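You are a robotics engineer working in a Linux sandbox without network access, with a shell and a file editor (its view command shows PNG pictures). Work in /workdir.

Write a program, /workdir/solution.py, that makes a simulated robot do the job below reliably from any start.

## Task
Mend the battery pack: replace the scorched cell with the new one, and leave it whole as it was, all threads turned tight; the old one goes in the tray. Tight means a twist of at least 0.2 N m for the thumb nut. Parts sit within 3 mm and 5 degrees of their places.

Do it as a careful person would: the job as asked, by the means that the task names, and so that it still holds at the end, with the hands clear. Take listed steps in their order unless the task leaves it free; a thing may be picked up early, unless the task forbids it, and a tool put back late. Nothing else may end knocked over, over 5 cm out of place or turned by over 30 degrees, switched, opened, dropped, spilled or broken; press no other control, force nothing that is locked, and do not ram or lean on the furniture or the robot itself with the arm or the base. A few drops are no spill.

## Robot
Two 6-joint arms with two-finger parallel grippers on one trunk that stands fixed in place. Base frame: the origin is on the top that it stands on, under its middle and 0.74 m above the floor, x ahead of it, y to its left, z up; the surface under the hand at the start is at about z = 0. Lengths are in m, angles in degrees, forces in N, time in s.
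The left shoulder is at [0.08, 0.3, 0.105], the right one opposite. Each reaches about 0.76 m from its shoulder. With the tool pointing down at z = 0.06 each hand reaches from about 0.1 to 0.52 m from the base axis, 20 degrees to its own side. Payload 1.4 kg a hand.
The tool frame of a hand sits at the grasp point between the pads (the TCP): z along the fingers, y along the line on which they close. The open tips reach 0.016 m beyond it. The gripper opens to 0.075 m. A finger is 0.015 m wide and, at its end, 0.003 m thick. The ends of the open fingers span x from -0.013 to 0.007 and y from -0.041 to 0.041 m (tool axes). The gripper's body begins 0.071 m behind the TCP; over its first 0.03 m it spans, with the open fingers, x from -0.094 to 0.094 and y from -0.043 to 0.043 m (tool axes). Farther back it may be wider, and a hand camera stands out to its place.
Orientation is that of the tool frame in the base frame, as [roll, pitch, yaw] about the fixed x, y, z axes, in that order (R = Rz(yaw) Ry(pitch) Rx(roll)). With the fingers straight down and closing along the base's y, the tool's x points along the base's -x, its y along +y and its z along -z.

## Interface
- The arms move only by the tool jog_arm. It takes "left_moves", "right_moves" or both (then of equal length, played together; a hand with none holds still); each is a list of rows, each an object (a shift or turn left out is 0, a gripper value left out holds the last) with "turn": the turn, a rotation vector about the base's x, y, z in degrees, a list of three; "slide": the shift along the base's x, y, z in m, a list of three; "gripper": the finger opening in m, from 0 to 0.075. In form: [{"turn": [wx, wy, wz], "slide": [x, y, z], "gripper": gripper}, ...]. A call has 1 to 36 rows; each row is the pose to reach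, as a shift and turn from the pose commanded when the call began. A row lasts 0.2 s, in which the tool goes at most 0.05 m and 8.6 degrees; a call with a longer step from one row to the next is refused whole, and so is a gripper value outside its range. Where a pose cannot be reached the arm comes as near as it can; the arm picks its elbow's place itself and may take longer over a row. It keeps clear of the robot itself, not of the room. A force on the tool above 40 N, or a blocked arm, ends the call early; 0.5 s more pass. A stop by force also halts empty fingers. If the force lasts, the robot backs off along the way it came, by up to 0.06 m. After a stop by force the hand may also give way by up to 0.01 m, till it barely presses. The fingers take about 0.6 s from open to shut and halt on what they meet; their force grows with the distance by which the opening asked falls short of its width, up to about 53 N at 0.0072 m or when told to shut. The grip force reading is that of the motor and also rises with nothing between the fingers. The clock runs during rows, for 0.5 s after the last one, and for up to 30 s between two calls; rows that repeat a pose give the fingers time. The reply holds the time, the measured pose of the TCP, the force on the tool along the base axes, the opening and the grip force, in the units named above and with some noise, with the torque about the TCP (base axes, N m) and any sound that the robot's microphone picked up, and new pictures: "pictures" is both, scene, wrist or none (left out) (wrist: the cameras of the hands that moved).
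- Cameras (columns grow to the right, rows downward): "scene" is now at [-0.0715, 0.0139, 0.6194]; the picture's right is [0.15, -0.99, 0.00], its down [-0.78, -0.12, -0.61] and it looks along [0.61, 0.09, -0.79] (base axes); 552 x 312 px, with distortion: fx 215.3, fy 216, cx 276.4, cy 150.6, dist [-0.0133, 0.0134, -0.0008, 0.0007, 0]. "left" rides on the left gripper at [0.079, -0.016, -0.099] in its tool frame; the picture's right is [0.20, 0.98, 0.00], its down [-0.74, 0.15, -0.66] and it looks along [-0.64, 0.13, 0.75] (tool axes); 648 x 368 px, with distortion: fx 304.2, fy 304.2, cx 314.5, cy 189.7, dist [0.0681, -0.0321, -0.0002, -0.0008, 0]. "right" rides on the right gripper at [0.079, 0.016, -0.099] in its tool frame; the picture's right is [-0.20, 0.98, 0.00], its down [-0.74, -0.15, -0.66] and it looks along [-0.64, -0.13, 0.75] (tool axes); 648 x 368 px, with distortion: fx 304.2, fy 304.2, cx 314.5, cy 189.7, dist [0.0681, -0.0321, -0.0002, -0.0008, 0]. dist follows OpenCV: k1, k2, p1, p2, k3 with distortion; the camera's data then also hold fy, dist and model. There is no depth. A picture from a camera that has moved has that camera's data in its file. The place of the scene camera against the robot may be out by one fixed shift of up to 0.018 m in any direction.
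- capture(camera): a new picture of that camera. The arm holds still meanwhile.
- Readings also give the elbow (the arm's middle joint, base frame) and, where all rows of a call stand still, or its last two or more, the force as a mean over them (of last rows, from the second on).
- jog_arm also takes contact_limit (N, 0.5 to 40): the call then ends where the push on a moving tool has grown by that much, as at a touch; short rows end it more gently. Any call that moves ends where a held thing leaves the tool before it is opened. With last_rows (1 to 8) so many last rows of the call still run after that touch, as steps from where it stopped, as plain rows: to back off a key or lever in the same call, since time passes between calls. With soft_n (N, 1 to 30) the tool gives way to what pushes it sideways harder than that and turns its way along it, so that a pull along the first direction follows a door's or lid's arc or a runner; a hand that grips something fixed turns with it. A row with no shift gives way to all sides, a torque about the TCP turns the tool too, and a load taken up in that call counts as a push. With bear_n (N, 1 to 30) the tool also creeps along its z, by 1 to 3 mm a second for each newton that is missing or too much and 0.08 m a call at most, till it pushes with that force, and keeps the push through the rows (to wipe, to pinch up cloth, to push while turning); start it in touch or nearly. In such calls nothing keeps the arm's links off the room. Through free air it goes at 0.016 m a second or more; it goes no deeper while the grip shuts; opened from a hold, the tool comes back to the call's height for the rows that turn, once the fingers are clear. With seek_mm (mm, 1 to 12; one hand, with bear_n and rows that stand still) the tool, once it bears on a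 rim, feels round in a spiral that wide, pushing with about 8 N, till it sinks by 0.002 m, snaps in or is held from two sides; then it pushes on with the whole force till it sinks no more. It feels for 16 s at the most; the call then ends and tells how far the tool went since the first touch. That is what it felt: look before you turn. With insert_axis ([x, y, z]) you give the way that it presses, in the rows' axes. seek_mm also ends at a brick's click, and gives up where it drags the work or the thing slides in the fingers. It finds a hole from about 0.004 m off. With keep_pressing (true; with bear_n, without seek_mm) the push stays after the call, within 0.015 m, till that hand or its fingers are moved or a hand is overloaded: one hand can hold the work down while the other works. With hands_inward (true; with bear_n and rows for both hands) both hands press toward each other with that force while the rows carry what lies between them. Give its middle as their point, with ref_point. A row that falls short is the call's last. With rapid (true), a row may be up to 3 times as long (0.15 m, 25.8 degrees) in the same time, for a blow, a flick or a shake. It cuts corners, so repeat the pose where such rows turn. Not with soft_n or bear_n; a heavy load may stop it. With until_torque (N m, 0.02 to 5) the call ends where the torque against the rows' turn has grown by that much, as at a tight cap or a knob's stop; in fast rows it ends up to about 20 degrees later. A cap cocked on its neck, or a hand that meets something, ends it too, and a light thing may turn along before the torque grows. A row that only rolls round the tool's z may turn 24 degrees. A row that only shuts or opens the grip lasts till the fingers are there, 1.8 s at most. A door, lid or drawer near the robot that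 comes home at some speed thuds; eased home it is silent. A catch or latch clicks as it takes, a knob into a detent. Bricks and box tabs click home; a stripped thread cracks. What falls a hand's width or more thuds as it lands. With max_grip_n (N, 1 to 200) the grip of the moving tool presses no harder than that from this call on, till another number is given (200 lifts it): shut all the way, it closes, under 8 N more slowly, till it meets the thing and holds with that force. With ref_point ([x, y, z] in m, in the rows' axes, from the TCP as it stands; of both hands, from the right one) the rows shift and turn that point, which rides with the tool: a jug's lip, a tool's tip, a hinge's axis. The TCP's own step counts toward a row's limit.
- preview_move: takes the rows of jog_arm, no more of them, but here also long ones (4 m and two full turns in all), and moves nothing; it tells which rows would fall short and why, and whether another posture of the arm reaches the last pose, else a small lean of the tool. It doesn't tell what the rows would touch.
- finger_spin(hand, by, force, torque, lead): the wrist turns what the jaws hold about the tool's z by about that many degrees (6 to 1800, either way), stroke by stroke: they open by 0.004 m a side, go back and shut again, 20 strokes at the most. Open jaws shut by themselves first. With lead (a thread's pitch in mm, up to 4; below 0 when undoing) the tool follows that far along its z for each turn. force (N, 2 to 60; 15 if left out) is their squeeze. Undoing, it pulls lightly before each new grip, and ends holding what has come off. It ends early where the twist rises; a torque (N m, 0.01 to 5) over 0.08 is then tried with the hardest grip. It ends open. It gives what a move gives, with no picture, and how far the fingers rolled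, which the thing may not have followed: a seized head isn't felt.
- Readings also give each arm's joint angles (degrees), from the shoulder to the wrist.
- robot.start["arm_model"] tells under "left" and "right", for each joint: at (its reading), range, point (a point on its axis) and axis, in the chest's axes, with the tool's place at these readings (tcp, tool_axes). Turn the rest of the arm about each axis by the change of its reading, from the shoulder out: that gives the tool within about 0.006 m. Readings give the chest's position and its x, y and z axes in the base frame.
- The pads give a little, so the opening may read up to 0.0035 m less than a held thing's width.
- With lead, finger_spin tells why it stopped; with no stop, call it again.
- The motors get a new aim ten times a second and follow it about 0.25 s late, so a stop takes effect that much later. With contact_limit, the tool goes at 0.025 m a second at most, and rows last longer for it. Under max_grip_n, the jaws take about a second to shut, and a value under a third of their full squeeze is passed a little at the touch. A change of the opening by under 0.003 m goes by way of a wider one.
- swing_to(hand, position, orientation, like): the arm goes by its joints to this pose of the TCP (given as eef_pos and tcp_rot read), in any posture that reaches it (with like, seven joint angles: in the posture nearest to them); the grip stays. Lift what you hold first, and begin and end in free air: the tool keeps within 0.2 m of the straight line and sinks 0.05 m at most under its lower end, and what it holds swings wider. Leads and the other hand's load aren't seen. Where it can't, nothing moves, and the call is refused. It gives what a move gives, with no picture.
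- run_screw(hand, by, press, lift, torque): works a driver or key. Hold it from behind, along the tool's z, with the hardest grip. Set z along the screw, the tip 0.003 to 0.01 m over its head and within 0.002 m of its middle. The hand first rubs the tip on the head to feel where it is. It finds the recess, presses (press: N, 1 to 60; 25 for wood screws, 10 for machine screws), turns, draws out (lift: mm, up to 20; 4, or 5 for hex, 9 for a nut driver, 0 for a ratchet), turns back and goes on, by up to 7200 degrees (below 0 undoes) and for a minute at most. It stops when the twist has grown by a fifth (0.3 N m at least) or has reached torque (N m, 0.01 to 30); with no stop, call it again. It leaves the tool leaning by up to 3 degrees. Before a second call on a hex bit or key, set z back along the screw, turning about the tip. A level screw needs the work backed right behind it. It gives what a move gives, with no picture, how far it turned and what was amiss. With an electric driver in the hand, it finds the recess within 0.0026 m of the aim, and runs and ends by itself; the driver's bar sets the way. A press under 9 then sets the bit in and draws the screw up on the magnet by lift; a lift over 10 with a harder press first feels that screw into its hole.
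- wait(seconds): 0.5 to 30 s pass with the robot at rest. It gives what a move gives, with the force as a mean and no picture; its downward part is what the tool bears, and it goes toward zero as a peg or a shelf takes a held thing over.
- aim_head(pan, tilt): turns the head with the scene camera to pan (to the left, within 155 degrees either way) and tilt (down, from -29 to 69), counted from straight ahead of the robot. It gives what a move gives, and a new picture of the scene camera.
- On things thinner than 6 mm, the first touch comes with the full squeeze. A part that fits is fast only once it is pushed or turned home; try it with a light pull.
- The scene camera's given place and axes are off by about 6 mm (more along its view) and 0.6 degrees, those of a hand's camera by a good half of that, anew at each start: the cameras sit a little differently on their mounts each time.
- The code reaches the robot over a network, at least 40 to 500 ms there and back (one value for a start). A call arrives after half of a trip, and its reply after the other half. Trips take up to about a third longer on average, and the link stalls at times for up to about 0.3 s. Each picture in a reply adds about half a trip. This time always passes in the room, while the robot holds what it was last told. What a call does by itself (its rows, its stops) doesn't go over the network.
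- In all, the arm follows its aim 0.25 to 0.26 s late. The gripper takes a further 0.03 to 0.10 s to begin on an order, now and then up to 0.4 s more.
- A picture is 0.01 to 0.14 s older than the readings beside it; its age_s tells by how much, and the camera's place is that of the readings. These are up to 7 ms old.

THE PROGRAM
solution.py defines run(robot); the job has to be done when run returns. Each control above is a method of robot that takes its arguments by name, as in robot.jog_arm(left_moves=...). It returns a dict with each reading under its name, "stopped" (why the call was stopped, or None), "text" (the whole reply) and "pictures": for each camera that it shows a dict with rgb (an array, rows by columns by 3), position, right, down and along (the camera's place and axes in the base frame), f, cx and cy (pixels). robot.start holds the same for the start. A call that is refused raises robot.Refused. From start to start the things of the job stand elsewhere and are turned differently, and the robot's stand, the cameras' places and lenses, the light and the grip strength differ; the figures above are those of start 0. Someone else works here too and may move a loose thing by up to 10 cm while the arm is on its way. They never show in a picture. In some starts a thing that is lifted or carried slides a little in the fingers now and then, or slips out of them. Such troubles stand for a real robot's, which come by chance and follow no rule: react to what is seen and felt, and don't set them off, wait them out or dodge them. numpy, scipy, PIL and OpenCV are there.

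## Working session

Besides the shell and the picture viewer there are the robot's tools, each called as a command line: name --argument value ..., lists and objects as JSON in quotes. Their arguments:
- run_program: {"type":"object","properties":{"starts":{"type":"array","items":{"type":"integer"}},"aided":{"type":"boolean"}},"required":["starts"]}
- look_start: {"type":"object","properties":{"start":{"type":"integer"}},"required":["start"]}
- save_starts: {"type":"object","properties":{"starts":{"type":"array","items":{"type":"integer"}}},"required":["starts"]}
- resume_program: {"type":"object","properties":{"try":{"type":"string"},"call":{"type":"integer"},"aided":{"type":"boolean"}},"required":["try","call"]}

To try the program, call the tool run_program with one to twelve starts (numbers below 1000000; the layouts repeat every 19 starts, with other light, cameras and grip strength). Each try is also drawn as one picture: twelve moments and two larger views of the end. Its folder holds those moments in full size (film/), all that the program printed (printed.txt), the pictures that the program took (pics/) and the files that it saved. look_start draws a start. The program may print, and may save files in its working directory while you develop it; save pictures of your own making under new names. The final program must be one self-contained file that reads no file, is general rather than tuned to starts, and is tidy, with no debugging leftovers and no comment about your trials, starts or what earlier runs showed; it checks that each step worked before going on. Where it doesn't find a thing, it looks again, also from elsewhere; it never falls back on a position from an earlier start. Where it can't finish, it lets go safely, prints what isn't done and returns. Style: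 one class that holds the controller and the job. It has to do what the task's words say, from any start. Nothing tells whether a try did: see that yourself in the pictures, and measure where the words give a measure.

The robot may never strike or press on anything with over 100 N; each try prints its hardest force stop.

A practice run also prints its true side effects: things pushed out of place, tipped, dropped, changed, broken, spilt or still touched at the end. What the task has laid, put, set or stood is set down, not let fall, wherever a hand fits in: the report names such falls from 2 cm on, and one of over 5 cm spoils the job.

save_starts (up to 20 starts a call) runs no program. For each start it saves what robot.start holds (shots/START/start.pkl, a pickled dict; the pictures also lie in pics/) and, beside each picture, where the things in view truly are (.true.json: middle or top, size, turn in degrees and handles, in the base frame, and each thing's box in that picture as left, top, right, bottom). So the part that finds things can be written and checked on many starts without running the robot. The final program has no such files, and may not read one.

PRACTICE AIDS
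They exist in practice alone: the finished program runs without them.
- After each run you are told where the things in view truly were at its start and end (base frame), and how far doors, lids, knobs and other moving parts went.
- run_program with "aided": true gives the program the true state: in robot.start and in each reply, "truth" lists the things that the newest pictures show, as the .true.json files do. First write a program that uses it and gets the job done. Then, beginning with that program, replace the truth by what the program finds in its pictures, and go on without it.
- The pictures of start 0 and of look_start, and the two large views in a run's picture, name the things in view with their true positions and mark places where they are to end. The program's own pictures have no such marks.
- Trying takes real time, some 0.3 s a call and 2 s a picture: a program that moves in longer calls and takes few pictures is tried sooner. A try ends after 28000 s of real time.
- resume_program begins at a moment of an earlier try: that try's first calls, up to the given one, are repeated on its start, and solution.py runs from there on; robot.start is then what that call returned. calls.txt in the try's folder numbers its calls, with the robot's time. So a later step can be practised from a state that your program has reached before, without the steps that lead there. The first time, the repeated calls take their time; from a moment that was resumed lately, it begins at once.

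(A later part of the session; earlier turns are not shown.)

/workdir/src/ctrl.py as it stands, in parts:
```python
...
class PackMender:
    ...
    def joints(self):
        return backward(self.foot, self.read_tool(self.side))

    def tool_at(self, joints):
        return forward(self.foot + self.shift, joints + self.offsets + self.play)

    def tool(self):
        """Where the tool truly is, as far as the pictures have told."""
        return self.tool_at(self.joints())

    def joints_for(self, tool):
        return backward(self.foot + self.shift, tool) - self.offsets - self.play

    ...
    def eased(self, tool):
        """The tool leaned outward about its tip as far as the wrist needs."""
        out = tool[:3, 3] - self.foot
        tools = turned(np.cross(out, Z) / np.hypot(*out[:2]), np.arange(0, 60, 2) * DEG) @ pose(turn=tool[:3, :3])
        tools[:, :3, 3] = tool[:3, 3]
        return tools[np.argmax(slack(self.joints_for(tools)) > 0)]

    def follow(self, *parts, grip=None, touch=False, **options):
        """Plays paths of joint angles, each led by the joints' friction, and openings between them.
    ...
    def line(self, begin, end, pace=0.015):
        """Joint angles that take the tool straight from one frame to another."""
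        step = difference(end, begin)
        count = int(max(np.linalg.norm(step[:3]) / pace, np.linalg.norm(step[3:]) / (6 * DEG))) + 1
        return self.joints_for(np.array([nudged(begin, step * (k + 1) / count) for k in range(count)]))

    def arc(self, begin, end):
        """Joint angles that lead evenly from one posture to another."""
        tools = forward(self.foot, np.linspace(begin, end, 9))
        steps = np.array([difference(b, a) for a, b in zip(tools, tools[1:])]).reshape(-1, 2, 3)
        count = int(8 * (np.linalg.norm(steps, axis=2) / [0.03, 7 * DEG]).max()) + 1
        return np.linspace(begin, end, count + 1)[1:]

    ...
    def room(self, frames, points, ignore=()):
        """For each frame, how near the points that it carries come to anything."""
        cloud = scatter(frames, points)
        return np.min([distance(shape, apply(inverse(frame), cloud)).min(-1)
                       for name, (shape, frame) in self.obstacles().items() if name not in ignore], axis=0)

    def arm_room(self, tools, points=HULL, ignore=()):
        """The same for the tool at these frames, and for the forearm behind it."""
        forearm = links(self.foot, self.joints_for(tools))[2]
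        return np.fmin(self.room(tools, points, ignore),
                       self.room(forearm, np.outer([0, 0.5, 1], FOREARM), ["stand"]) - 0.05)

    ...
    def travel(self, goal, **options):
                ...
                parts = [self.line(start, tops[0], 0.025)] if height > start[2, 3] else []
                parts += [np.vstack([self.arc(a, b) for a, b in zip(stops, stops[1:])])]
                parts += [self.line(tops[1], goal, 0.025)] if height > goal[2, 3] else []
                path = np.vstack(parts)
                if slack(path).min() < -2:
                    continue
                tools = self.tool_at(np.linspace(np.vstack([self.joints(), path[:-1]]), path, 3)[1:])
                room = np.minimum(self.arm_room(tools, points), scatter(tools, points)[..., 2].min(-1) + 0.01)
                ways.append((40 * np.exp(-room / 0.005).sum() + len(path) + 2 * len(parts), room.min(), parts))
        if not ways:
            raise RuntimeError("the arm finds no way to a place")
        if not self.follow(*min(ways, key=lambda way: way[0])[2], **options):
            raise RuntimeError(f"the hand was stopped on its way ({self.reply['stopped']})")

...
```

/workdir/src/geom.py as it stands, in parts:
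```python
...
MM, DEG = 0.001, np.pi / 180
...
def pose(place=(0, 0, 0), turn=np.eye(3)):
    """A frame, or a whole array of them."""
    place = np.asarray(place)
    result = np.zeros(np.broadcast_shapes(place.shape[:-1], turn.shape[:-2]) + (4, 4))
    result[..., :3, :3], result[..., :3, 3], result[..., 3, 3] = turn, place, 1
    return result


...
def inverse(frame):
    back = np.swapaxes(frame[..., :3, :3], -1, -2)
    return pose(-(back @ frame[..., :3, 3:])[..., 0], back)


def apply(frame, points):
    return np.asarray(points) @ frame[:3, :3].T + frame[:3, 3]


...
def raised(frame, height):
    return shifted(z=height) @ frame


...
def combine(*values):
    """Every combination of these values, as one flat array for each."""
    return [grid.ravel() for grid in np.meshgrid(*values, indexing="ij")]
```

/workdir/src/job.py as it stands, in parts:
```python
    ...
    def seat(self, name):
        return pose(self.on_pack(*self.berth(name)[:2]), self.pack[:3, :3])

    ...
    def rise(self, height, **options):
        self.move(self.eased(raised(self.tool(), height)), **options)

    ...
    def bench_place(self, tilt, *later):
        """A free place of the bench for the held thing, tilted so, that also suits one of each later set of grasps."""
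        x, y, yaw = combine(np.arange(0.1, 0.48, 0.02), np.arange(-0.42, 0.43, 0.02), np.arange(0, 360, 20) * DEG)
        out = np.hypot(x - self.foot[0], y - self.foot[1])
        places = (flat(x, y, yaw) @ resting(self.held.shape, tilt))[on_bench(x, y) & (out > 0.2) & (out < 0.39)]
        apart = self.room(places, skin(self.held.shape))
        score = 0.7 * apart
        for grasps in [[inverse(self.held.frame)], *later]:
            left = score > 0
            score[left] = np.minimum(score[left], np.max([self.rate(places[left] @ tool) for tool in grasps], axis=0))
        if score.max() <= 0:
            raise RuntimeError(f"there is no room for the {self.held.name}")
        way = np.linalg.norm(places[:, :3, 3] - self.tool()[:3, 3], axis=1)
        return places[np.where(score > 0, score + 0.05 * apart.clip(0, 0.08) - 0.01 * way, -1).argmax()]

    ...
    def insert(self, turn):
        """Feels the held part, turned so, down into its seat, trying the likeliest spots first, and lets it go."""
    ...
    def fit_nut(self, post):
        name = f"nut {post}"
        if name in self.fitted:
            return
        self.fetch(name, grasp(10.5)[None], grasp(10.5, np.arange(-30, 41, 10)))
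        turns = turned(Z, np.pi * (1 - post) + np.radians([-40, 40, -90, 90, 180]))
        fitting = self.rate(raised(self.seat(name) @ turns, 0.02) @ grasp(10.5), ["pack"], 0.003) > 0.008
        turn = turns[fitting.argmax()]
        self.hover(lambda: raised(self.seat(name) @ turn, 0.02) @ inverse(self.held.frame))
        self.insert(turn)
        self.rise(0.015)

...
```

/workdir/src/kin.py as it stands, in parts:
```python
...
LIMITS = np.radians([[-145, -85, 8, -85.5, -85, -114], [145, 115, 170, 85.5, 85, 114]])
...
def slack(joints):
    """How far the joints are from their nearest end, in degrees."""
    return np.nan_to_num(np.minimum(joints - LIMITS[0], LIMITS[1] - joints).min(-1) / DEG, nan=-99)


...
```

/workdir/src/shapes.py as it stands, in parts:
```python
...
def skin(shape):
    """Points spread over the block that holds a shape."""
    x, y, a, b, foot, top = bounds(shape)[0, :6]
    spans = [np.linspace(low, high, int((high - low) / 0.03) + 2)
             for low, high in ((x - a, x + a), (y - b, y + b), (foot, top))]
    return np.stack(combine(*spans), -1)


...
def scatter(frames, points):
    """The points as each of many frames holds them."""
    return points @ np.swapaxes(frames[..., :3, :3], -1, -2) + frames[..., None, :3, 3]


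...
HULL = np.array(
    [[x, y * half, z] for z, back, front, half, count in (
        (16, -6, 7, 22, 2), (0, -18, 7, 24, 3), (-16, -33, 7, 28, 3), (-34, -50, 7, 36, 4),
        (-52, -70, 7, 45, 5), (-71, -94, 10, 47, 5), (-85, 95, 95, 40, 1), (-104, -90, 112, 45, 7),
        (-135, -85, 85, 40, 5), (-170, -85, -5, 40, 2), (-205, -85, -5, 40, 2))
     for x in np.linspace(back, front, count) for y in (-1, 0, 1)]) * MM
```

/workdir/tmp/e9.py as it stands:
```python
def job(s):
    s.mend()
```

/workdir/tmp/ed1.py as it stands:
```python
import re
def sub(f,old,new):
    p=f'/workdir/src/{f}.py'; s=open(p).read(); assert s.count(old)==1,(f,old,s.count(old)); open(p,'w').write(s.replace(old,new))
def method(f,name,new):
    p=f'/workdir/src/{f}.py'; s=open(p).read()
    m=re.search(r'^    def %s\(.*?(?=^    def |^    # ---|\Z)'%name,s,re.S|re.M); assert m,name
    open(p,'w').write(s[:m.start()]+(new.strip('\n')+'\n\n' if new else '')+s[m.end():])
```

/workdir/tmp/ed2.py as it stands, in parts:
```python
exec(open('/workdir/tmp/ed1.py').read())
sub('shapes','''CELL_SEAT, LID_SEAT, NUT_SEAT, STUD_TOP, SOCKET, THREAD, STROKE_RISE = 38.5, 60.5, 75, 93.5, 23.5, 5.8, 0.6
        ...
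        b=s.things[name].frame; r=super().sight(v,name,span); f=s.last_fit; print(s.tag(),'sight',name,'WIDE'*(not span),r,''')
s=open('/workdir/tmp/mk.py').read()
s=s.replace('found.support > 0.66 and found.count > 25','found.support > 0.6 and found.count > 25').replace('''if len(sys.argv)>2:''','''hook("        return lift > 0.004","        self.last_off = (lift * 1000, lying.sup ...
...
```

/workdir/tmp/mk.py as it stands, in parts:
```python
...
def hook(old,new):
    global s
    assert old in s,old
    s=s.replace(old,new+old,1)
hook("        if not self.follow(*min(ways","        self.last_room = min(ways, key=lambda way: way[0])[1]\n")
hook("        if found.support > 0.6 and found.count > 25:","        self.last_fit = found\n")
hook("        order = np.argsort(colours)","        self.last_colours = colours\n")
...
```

```bash
cd /workdir; cat > tmp/ed3.py <<'EOF'
exec(open('/workdir/tmp/ed1.py').read())
sub('job','''raised(self.seat(name) @ turn, 0.02) @ inverse(self.held.frame))
        self.insert(turn)
        self.rise(0.015)''','''raised(self.seat(name) @ turn, 0.026) @ inverse(self.held.frame))
        self.insert(turn)
        self.rise(0.022)''')
EOF
python3 tmp/ed3.py; python3 tmp/mk.py tmp/e9.py; sed -n 1,34p tmp/fk/17.txt | cut -c1-150; echo; sed -n 12,40p tmp/fk/11.txt | cut -c1-150; for n in $(seq 0 18); do awk -v n=$n '/MARK/{m=$5" "$6} /CLOSE/{if ($0 !~ /bear_on|-pack [123]/) print n,m,$0}' tmp/fk/$n.txt; done | cut -c1-140
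```

```text
#0 t=0 r=0 MARK get_bearings
#1 t=2 r=0 travel to [ 317. -196.  169.] [22.  2. 91. 77. -1.  7.] room 34 miss [ 0. -0. -0.  0. -0.  0.]
#2 t=5 r=0 travel to [ 363. -260.  146.] [  5.   4.  94.  74.  19. -69.] room 36 miss [ 0.  0.  0.  0. -0. -0.]
#3 t=9 r=1 travel to [ 312. -136.  146.] [ 36.   3.  96.  73. -18.  65.] room 36 miss [ 0.  0. -0. -0.  0.  0.]
#3 t=9 r=1 MARK bring_pack_near
#4 t=13 r=2 travel to [ 385. -178.  118.] [ 23.  26.  73.  80.  -0. -16.] room 9 miss [ 0.  0. -0.  0. -0.  0.]
#5 t=16 r=2 move [ 385.  -178.    78.5] miss [-0. -0. -0.  0.  0.  0.] F [0.2, -0.4, -0.1]
#6 t=17 r=2 grip 0.000 tool [ 385.  -178.    78.5] F [0.2, -0.4, -0.1] [0.04, -0.04, -0.02] gap 0.024 0.0
#7 t=18 r=2 move [ 385.  -178.    92.5] miss [ 0. -0. -0.  0. -0.  0.] F [0.2, -0.4, -0.1]
#8 t=20 r=2 move [ 385.  -178.    87.5] miss [ 0.  0. -0. -0.  0. -0.] F [0.2, -0.4, -0.1]
#9 t=22 r=2 move [ 325.  -218.    87.5] miss [ 0. -0. -0. -0. -0. -0.] F [0.2, -0.4, -0.1]
#10 t=25 r=2 touch [ 325.  -218.    71.5] miss [ 0. -0.  0. -0.  0. -0.] F [0.2, -0.4, -0.1]
#11 t=26 r=2 grip 0.036 tool [ 325.  -218.    71.5] F [0.2, -0.4, -0.1] [0.04, -0.04, -0.02] gap 0.036000000000000004 0.0
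#12 t=28 r=2 move [ 325.  -218.   106.5] miss [ 0.  0.  0.  0. -0. -0.] F [0.2, -0.4, -0.1]
#12 t=28 r=2 MARK stand_up new cell
#13 t=34 r=2 travel to [ 249. -143.  118.] [ 75.  15. 115.  81. -44. -48.] room 7 miss [ 0.  0. -0. -0.  0.  0.]
#14 t=36 r=2 move [ 249.1 -143.4   55.7] miss [-0.  0. -0.  0.  0.  0.] F [0.2, -0.4, -0.1]
#15 t=38 r=2 move [ 249.1 -143.4   45.7] miss [ 0.  0.  0. -0. -0.  0.] F [0.2, -0.4, -0.1]
#16 t=39 r=2 grip 0.000 tool [ 249.1 -143.4   45.7] F [0.2, -0.4, -0.1] [0.04, -0.04, -0.02] gap 0.017 0.0
CLOSE #17 travel ['hand-stand -1']
#17 t=47 r=2 travel to [  88. -105.   41.] [102. -20. 142.  52. -38.  81.] room -1 miss [-0. -0.  0. -0.  0.  0.]
#18 t=49 r=2 touch [  87.6 -104.5   17.4] miss [-0.  0.  0.  0.  0.  0.] F [0.2, -0.4, -0.1]
#19 t=50 r=2 touch [  87.6 -104.5   16.9] miss [-0. -0.  0. -0. -0. -0.] F [0.2, -0.4, -0.1]
#20 t=51 r=2 grip 0.027 tool [  87.6 -104.5   16.9] F [0.2, -0.4, -0.1] [0.04, -0.04, -0.02] gap 0.027000000000000003 0.0
#22 t=56 r=3 move [117.7 -93.6  17.1] miss [ 0. -0.  0. -0.  0.  0.] F [0.2, -0.4, -0.1]
#23 t=57 r=3 grip 0.000 tool [117.7 -93.6  17.1] F [0.2, -0.4, -0.1] [0.04, -0.04, -0.02] gap 0.017 0.0
#24 t=64 r=3 travel to [146. -65.  72.] [ 45.  -3. 127.  63.  52. -99.] room 20 miss [-0.  0.  0. -0. -0.  0.]
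#25 t=67 r=3 touch [146.2 -65.2  47.8] miss [-0.  0.  0. -0.  0. -0.] F [0.2, -0.4, -0.1]
#26 t=68 r=3 touch [146.2 -65.2  47.3] miss [ 0.  0.  0. -0.  0.  0.] F [0.2, -0.4, -0.1]
#27 t=69 r=3 grip 0.031 tool [146.2 -65.2  47.3] F [0.2, -0.4, -0.1] [0.04, -0.04, -0.02] gap 0.031 0.0
#28 t=71 r=3 move [146.2 -65.2  87.3] miss [-0.  0.  0. -0.  0.  0.] F [0.2, -0.4, -0.1]
#28 t=71 r=3 MARK take_nut_off 0
#30 t=81 r=3 travel to [ 389. -166.  119.] [ 15.  14.  90.  76.  -0. 110.] room 9 miss [ 0.  0. -0.  0.  0.  0.]
#31 t=83 r=3 move [ 388.7 -166.4   98.5] miss [-0.  0.  0.  0.  0. -0.] F [0.2, -0.4, -0.1]

#10 t=24 r=2 touch [ 327.6 -248.6   71.4] miss [-0. -0.  0. -0.  0.  0.] F [-0.8, -0.1, 0.5]
#11 t=25 r=2 grip 0.036 tool [ 327.6 -248.6   71.4] F [-0.8, -0.1, 0.5] [-0.01, -0.01, 0.0] gap 0.036000000000000004 0.1
#12 t=26 r=2 move [ 327.6 -248.6  106.4] miss [-0. -0.  0.  0. -0.  0.] F [-0.8, -0.1, 0.5]
#12 t=26 r=2 MARK stand_up new cell
#14 t=35 r=2 travel to [ 334. -164.  118.] [ 58.   3. 127.  50. -52. -90.] room 8 miss [ 0. -0.  0. -0.  0.  0.]
#15 t=38 r=2 move [ 334.5 -164.4   55.7] miss [-0. -0.  0.  0. -0.  0.] F [-0.8, -0.1, 0.5]
#16 t=39 r=2 move [ 334.5 -164.4   45.7] miss [ 0. -0. -0.  0.  0.  0.] F [-0.8, -0.1, 0.5]
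#17 t=40 r=2 grip 0.000 tool [ 334.5 -164.4   45.7] F [-0.8, -0.1, 0.5] [-0.01, -0.01, 0.0] gap 0.017 0.1
#19 t=49 r=3 travel to [ 208. -115.   41.] [ 69.  -7. 133.  53. -38.  88.] room 8 miss [ 0. -0.  0. -0.  0. -0.]
CLOSE #20 move ['hand-holder 5']
#20 t=51 r=3 touch [ 207.6 -115.5   17.4] miss [-0. -0. -0. -0. -0.  0.] F [-0.8, -0.1, 0.5]
CLOSE #21 move ['hand-holder 5']
#21 t=53 r=3 touch [ 207.6 -115.5   16.9] miss [ 0. -0. -0. -0.  0. -0.] F [-0.8, -0.1, 0.5]
#22 t=54 r=3 grip 0.027 tool [ 207.6 -115.5   16.9] F [-0.8, -0.1, 0.5] [-0.01, -0.01, 0.0] gap 0.027000000000000003 0.1
CLOSE #23 change_ends ['hand-tray 5', 'hand-holder 6']
CLOSE #24 move ['hand-tray 5']
#24 t=59 r=3 move [ 237.7 -126.4   17.1] miss [ 0.  0.  0. -0. -0. -0.] F [-0.8, -0.1, 0.5]
#25 t=60 r=3 grip 0.000 tool [ 237.7 -126.4   17.1] F [-0.8, -0.1, 0.5] [-0.01, -0.01, 0.0] gap 0.017 0.1
CLOSE #26 travel ['hand-tray 7']
#26 t=67 r=3 travel to [ 274. -365.   72.] [-45. -18. 139.  53.  52. -82.] room 7 miss [ 0.  0.  0.  0.  0. -0.]
#27 t=69 r=3 touch [ 273.8 -365.2   47.8] miss [ 0. -0.  0.  0.  0. -0.] F [-0.8, -0.1, 0.5]
#28 t=71 r=3 touch [ 273.8 -365.2   47.3] miss [ 0. -0. -0.  0.  0.  0.] F [-0.8, -0.1, 0.5]
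#29 t=72 r=3 grip 0.031 tool [ 273.8 -365.2   47.3] F [-0.8, -0.1, 0.5] [-0.01, -0.01, 0.0] gap 0.031 0.1
#30 t=73 r=3 move [ 273.8 -365.2   87.3] miss [-0. -0. -0. -0.  0. -0.] F [-0.8, -0.1, 0.5]
#30 t=73 r=3 MARK take_nut_off 0
#32 t=82 r=3 travel to [ 249. -229.  119.] [  9. -20. 122.  77.  -0. 110.] room 9 miss [ 0.  0. -0.  0. -0. -0.]
#33 t=84 r=3 move [ 249.4 -229.2   98.5] miss [ 0.  0.  0.  0. -0. -0.] F [-0.8, -0.1, 0.5]
#51 t=170 r=4 grip 0.000 tool [ 249.4 -229.2  104.1] F [-0.8, -0.1, 0.5] [-0.01, -0.01, 0.0] gap 0.0242 0.1
#53 t=176 r=4 move [ 249.4 -229.2  117.1] miss [ 0.  0.  0. -0.  0.  0.] F [-0.8, -0.1, 0.5]
8 tighten_nut 1 CLOSE #184 travel ['hand-stand 12']
9 stand_up new CLOSE #13 travel ['hand-stand 11']
11 stand_up new CLOSE #20 move ['hand-holder 5']
11 stand_up new CLOSE #21 move ['hand-holder 5']
11 stand_up new CLOSE #23 change_ends ['hand-tray 5', 'hand-holder 6']
11 stand_up new CLOSE #24 move ['hand-tray 5']
11 stand_up new CLOSE #26 travel ['hand-tray 7']
17 stand_up new CLOSE #17 travel ['hand-stand -1']
```

```bash
cd /workdir; cat > tmp/ed3.py <<'EOF'
exec(open('/workdir/tmp/ed1.py').read())
sub('job','(out > 0.2) & (out < 0.39)','(out > 0.17) & (out < 0.39)')
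sub('ctrl','''                ways.append((40 * np.exp(-room / 0.005).sum() + len(path) + 2 * len(parts), room.min(), parts))''','''                risk = 30 * np.exp(-room / 0.006) + 200 * np.exp(-room / 0.002)
                ways.append((risk.sum() + len(path) + 2 * len(parts), room.min(), parts))''')
EOF
python3 tmp/ed3.py; python3 tmp/mk.py tmp/e9.py; cat > tmp/allfake.sh <<'EOF'
cd /workdir; mkdir -p tmp/fk
seq 0 18 | xargs -P2 -I{} sh -c 'OMP_NUM_THREADS=1 python3 tmp/fake.py {} > tmp/fk/{}.txt 2>&1'
for n in $(seq 0 18); do tail -n1 tmp/fk/$n.txt | grep -v "is mended" | sed "s/^/$n /"; awk -v n=$n '/MARK/{m=$5" "$6} /CLOSE|Trying|Error/{if ($0 !~ /bear_on/) print n,m,$0}' tmp/fk/$n.txt | cut -c1-140 | head -${1:-6}; done
EOF
bash tmp/allfake.sh
```

```text
0 tighten_nut 1 CLOSE #187 travel ['hand-pack 1']
1 tighten_nut 1 CLOSE #186 travel ['hand-pack 2']
2 stand_up new CLOSE #23 travel ['hand-pack -6', 'held-pack -6']
2 tighten_nut 1 CLOSE #182 travel ['hand-pack 3']
3 stand_up new CLOSE #8 travel ['hand-stand 2']
3 tighten_nut 1 CLOSE #174 travel ['hand-pack 2']
4 stand_up new CLOSE #18 travel ['hand-stand 11']
5 tighten_nut 1 CLOSE #194 travel ['hand-pack 1']
6 tighten_nut 1 CLOSE #188 travel ['hand-pack 1']
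7 tighten_nut 1 CLOSE #186 travel ['hand-pack 1']
8 tighten_nut 1 CLOSE #186 travel ['hand-stand 12']
9 stand_up new CLOSE #13 travel ['hand-stand 11']
9 tighten_nut 1 CLOSE #185 travel ['hand-pack 1']
10 tighten_nut 1 CLOSE #174 travel ['hand-pack 2']
12 tighten_nut 1 CLOSE #193 travel ['hand-pack 1']
13 take_nut_off 0 CLOSE #29 travel ['hand-stand 8']
14 tighten_nut 1 CLOSE #185 travel ['hand-pack 1']
15 tighten_nut 1 CLOSE #178 travel ['hand-pack 2']
16 tighten_nut 1 CLOSE #175 travel ['hand-pack 3']
17 stand_up new CLOSE #17 travel ['hand-stand 1']
17 discard_old_cell  CLOSE #107 travel ['hand-stand 2']
17 tighten_nut 1 CLOSE #193 travel ['hand-pack 3']
18 tighten_nut 1 CLOSE #194 travel ['hand-pack 1']
```

```bash
cd /workdir; cat > tmp/ed3.py <<'EOF'
exec(open('/workdir/tmp/ed1.py').read())
method('ctrl','travel','''
    def routes(self, goal):
        """Yields ways to a goal, in parts of joint angles: first the plain ones, then ones by random detours."""
        start, dice = self.tool(), np.random.default_rng(0)
        heights = (0, 0.05, 0.08, 0.11, 0.14, 0.17, 0.2)
        for detour, height in zip(*combine(range(30), heights)):
            tops = [self.eased(raised(tool, max(0, height - tool[2, 3]))) for tool in (start, goal)]
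            high = self.joints_for(np.array(tops))
            middle = self.tool_at(high.mean(0))
            if detour == 0:
                vias = []
            elif detour == 1:
                vias = [self.joints_for(self.eased(pose((tops[0] + tops[1])[:3, 3] / 2, middle[:3, :3])))]
            else:
                vias = [(high.mean(0) + dice.normal(size=6) * np.radians([15, 15, 20, 20, 20, 20])).clip(*LIMITS)]
            stops = [high[0], *vias, high[1]]
            if np.isfinite(stops).all():
                parts = [self.line(start, tops[0], 0.025)] if height > start[2, 3] else []
                parts += [np.vstack([self.arc(a, b) for a, b in zip(stops, stops[1:])])]
                parts += [self.line(tops[1], goal, 0.025)] if height > goal[2, 3] else []
                if slack(np.vstack(parts)).min() > -2:
                    yield parts

    def travel(self, goal, **options):
        """Takes the hand, and what it holds, to a goal on the way that keeps best clear."""
        def room(joints):
            tools = self.tool_at(joints)
            return np.minimum(self.arm_room(tools, points), scatter(tools, points)[..., 2].min(-1) + 0.01)

        self.play = np.zeros(6)
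        if slack(self.joints_for(goal)) < -1:
            raise RuntimeError("a place is out of the arm's reach")
        points = HULL if self.held is None else np.vstack([HULL, apply(self.held.frame, skin(self.held.shape))])
        at_ends = room(np.array([self.joints(), self.joints_for(goal)])).min()
        best = Record(cost=np.inf, room=-np.inf)
        for number, parts in enumerate(self.routes(goal)):
            path = np.vstack([self.joints(), *parts])
            rooms = room(np.linspace(path[:-1], path[1:], 3)[1:])
            cost = (30 * np.exp(-rooms / 0.006) + 200 * np.exp(-rooms / 0.002)).sum() + len(path) + 2 * len(parts)
            if cost < best.cost:
                best = Record(cost=cost, room=rooms.min(), parts=parts)
            if number > 12 and best.room > min(at_ends - MM, 0.015):
                break
        if best.room < min(at_ends, 0.003) - 0.003:
            raise RuntimeError("the arm finds no way to a place")
        if not self.follow(*best.parts, **options):
            raise RuntimeError(f"the hand was stopped on its way ({self.reply['stopped']})")
''')
s=open('/workdir/tmp/mk.py').read()
s=s.replace('''hook("        if not self.follow(*min(ways","        self.last_room = min(ways, key=lambda way: way[0])[1]\\n")''','''hook("        if not self.follow(*best.parts","        self.last_room = best.room\\n")''')
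open('/workdir/tmp/mk.py','w').write(s)
EOF
python3 tmp/ed3.py; python3 tmp/mk.py tmp/e9.py; time bash tmp/allfake.sh; for n in 2 3 17; do grep -h travel tmp/fk/$n.txt | awk '{for(i=1;i<=NF;i++) if($i=="room") printf "%s ", $(i+1)} END{print ""}'; tail -n2 tmp/fk/$n.txt | head -1 | cut -c1-30; done
```

```text
0 tighten_nut 1 CLOSE #187 travel ['hand-pack 1']
1 tighten_nut 1 CLOSE #187 travel ['hand-pack 2']
2 tighten_nut 0 CLOSE #143 travel ['hand-pack 1']
2 tighten_nut 1 CLOSE #184 travel ['hand-pack 3']
3 tighten_nut 1 CLOSE #174 travel ['hand-pack 2']
4 tighten_nut 1 CLOSE #188 travel ['hand-pack 1']
5 tighten_nut 1 CLOSE #195 travel ['hand-pack 1']
6 tighten_nut 1 CLOSE #188 travel ['hand-pack 1']
7 stand_up new CLOSE #23 travel ['hand-stand 10']
7 fit_lid  CLOSE #121 travel ['hand-stand 12']
7 tighten_nut 1 CLOSE #187 travel ['hand-pack 1']
9 tighten_nut 1 CLOSE #185 travel ['hand-pack 1']
10 tighten_nut 1 CLOSE #174 travel ['hand-pack 2']
11 tighten_nut 1 CLOSE #183 travel ['hand-pack 1']
12 tighten_nut 1 CLOSE #192 travel ['hand-pack 1']
13 tighten_nut 0 CLOSE #146 travel ['hand-pack 1']
13 tighten_nut 1 CLOSE #187 travel ['hand-pack 2']
14 stand_up new CLOSE #24 travel ['hand-stand 11']
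14 tighten_nut 1 CLOSE #187 travel ['hand-pack 1']
15 tighten_nut 1 CLOSE #178 travel ['hand-pack 2']
16 tighten_nut 0 CLOSE #135 travel ['hand-pack 2']
16 tighten_nut 1 CLOSE #175 travel ['hand-pack 3']
17 tighten_nut 0 CLOSE #152 travel ['hand-pack 1']
18 tighten_nut 1 CLOSE #194 travel ['hand-pack 1']
22 35 34 9 7 14 18 9 22 9 22 9 18 4 6 40 22 -3 4 11 9 13 9 20 13 9 9 7 
#221 t=736 r=9 travel to [ 338
25 35 34 29 11 21 9 22 9 22 9 15 4 7 40 22 -3 4 11 9 13 9 20 13 9 20 
#203 t=699 r=8 travel to [ 277
34 36 35 9 8 18 21 9 22 9 22 9 18 4 7 22 19 31 17 -3 4 11 9 13 9 20 13 9 9 7 
#230 t=758 r=9 travel to [ 317
real	1m29.468s
user	2m42.645s
sys	0m7.398s
```

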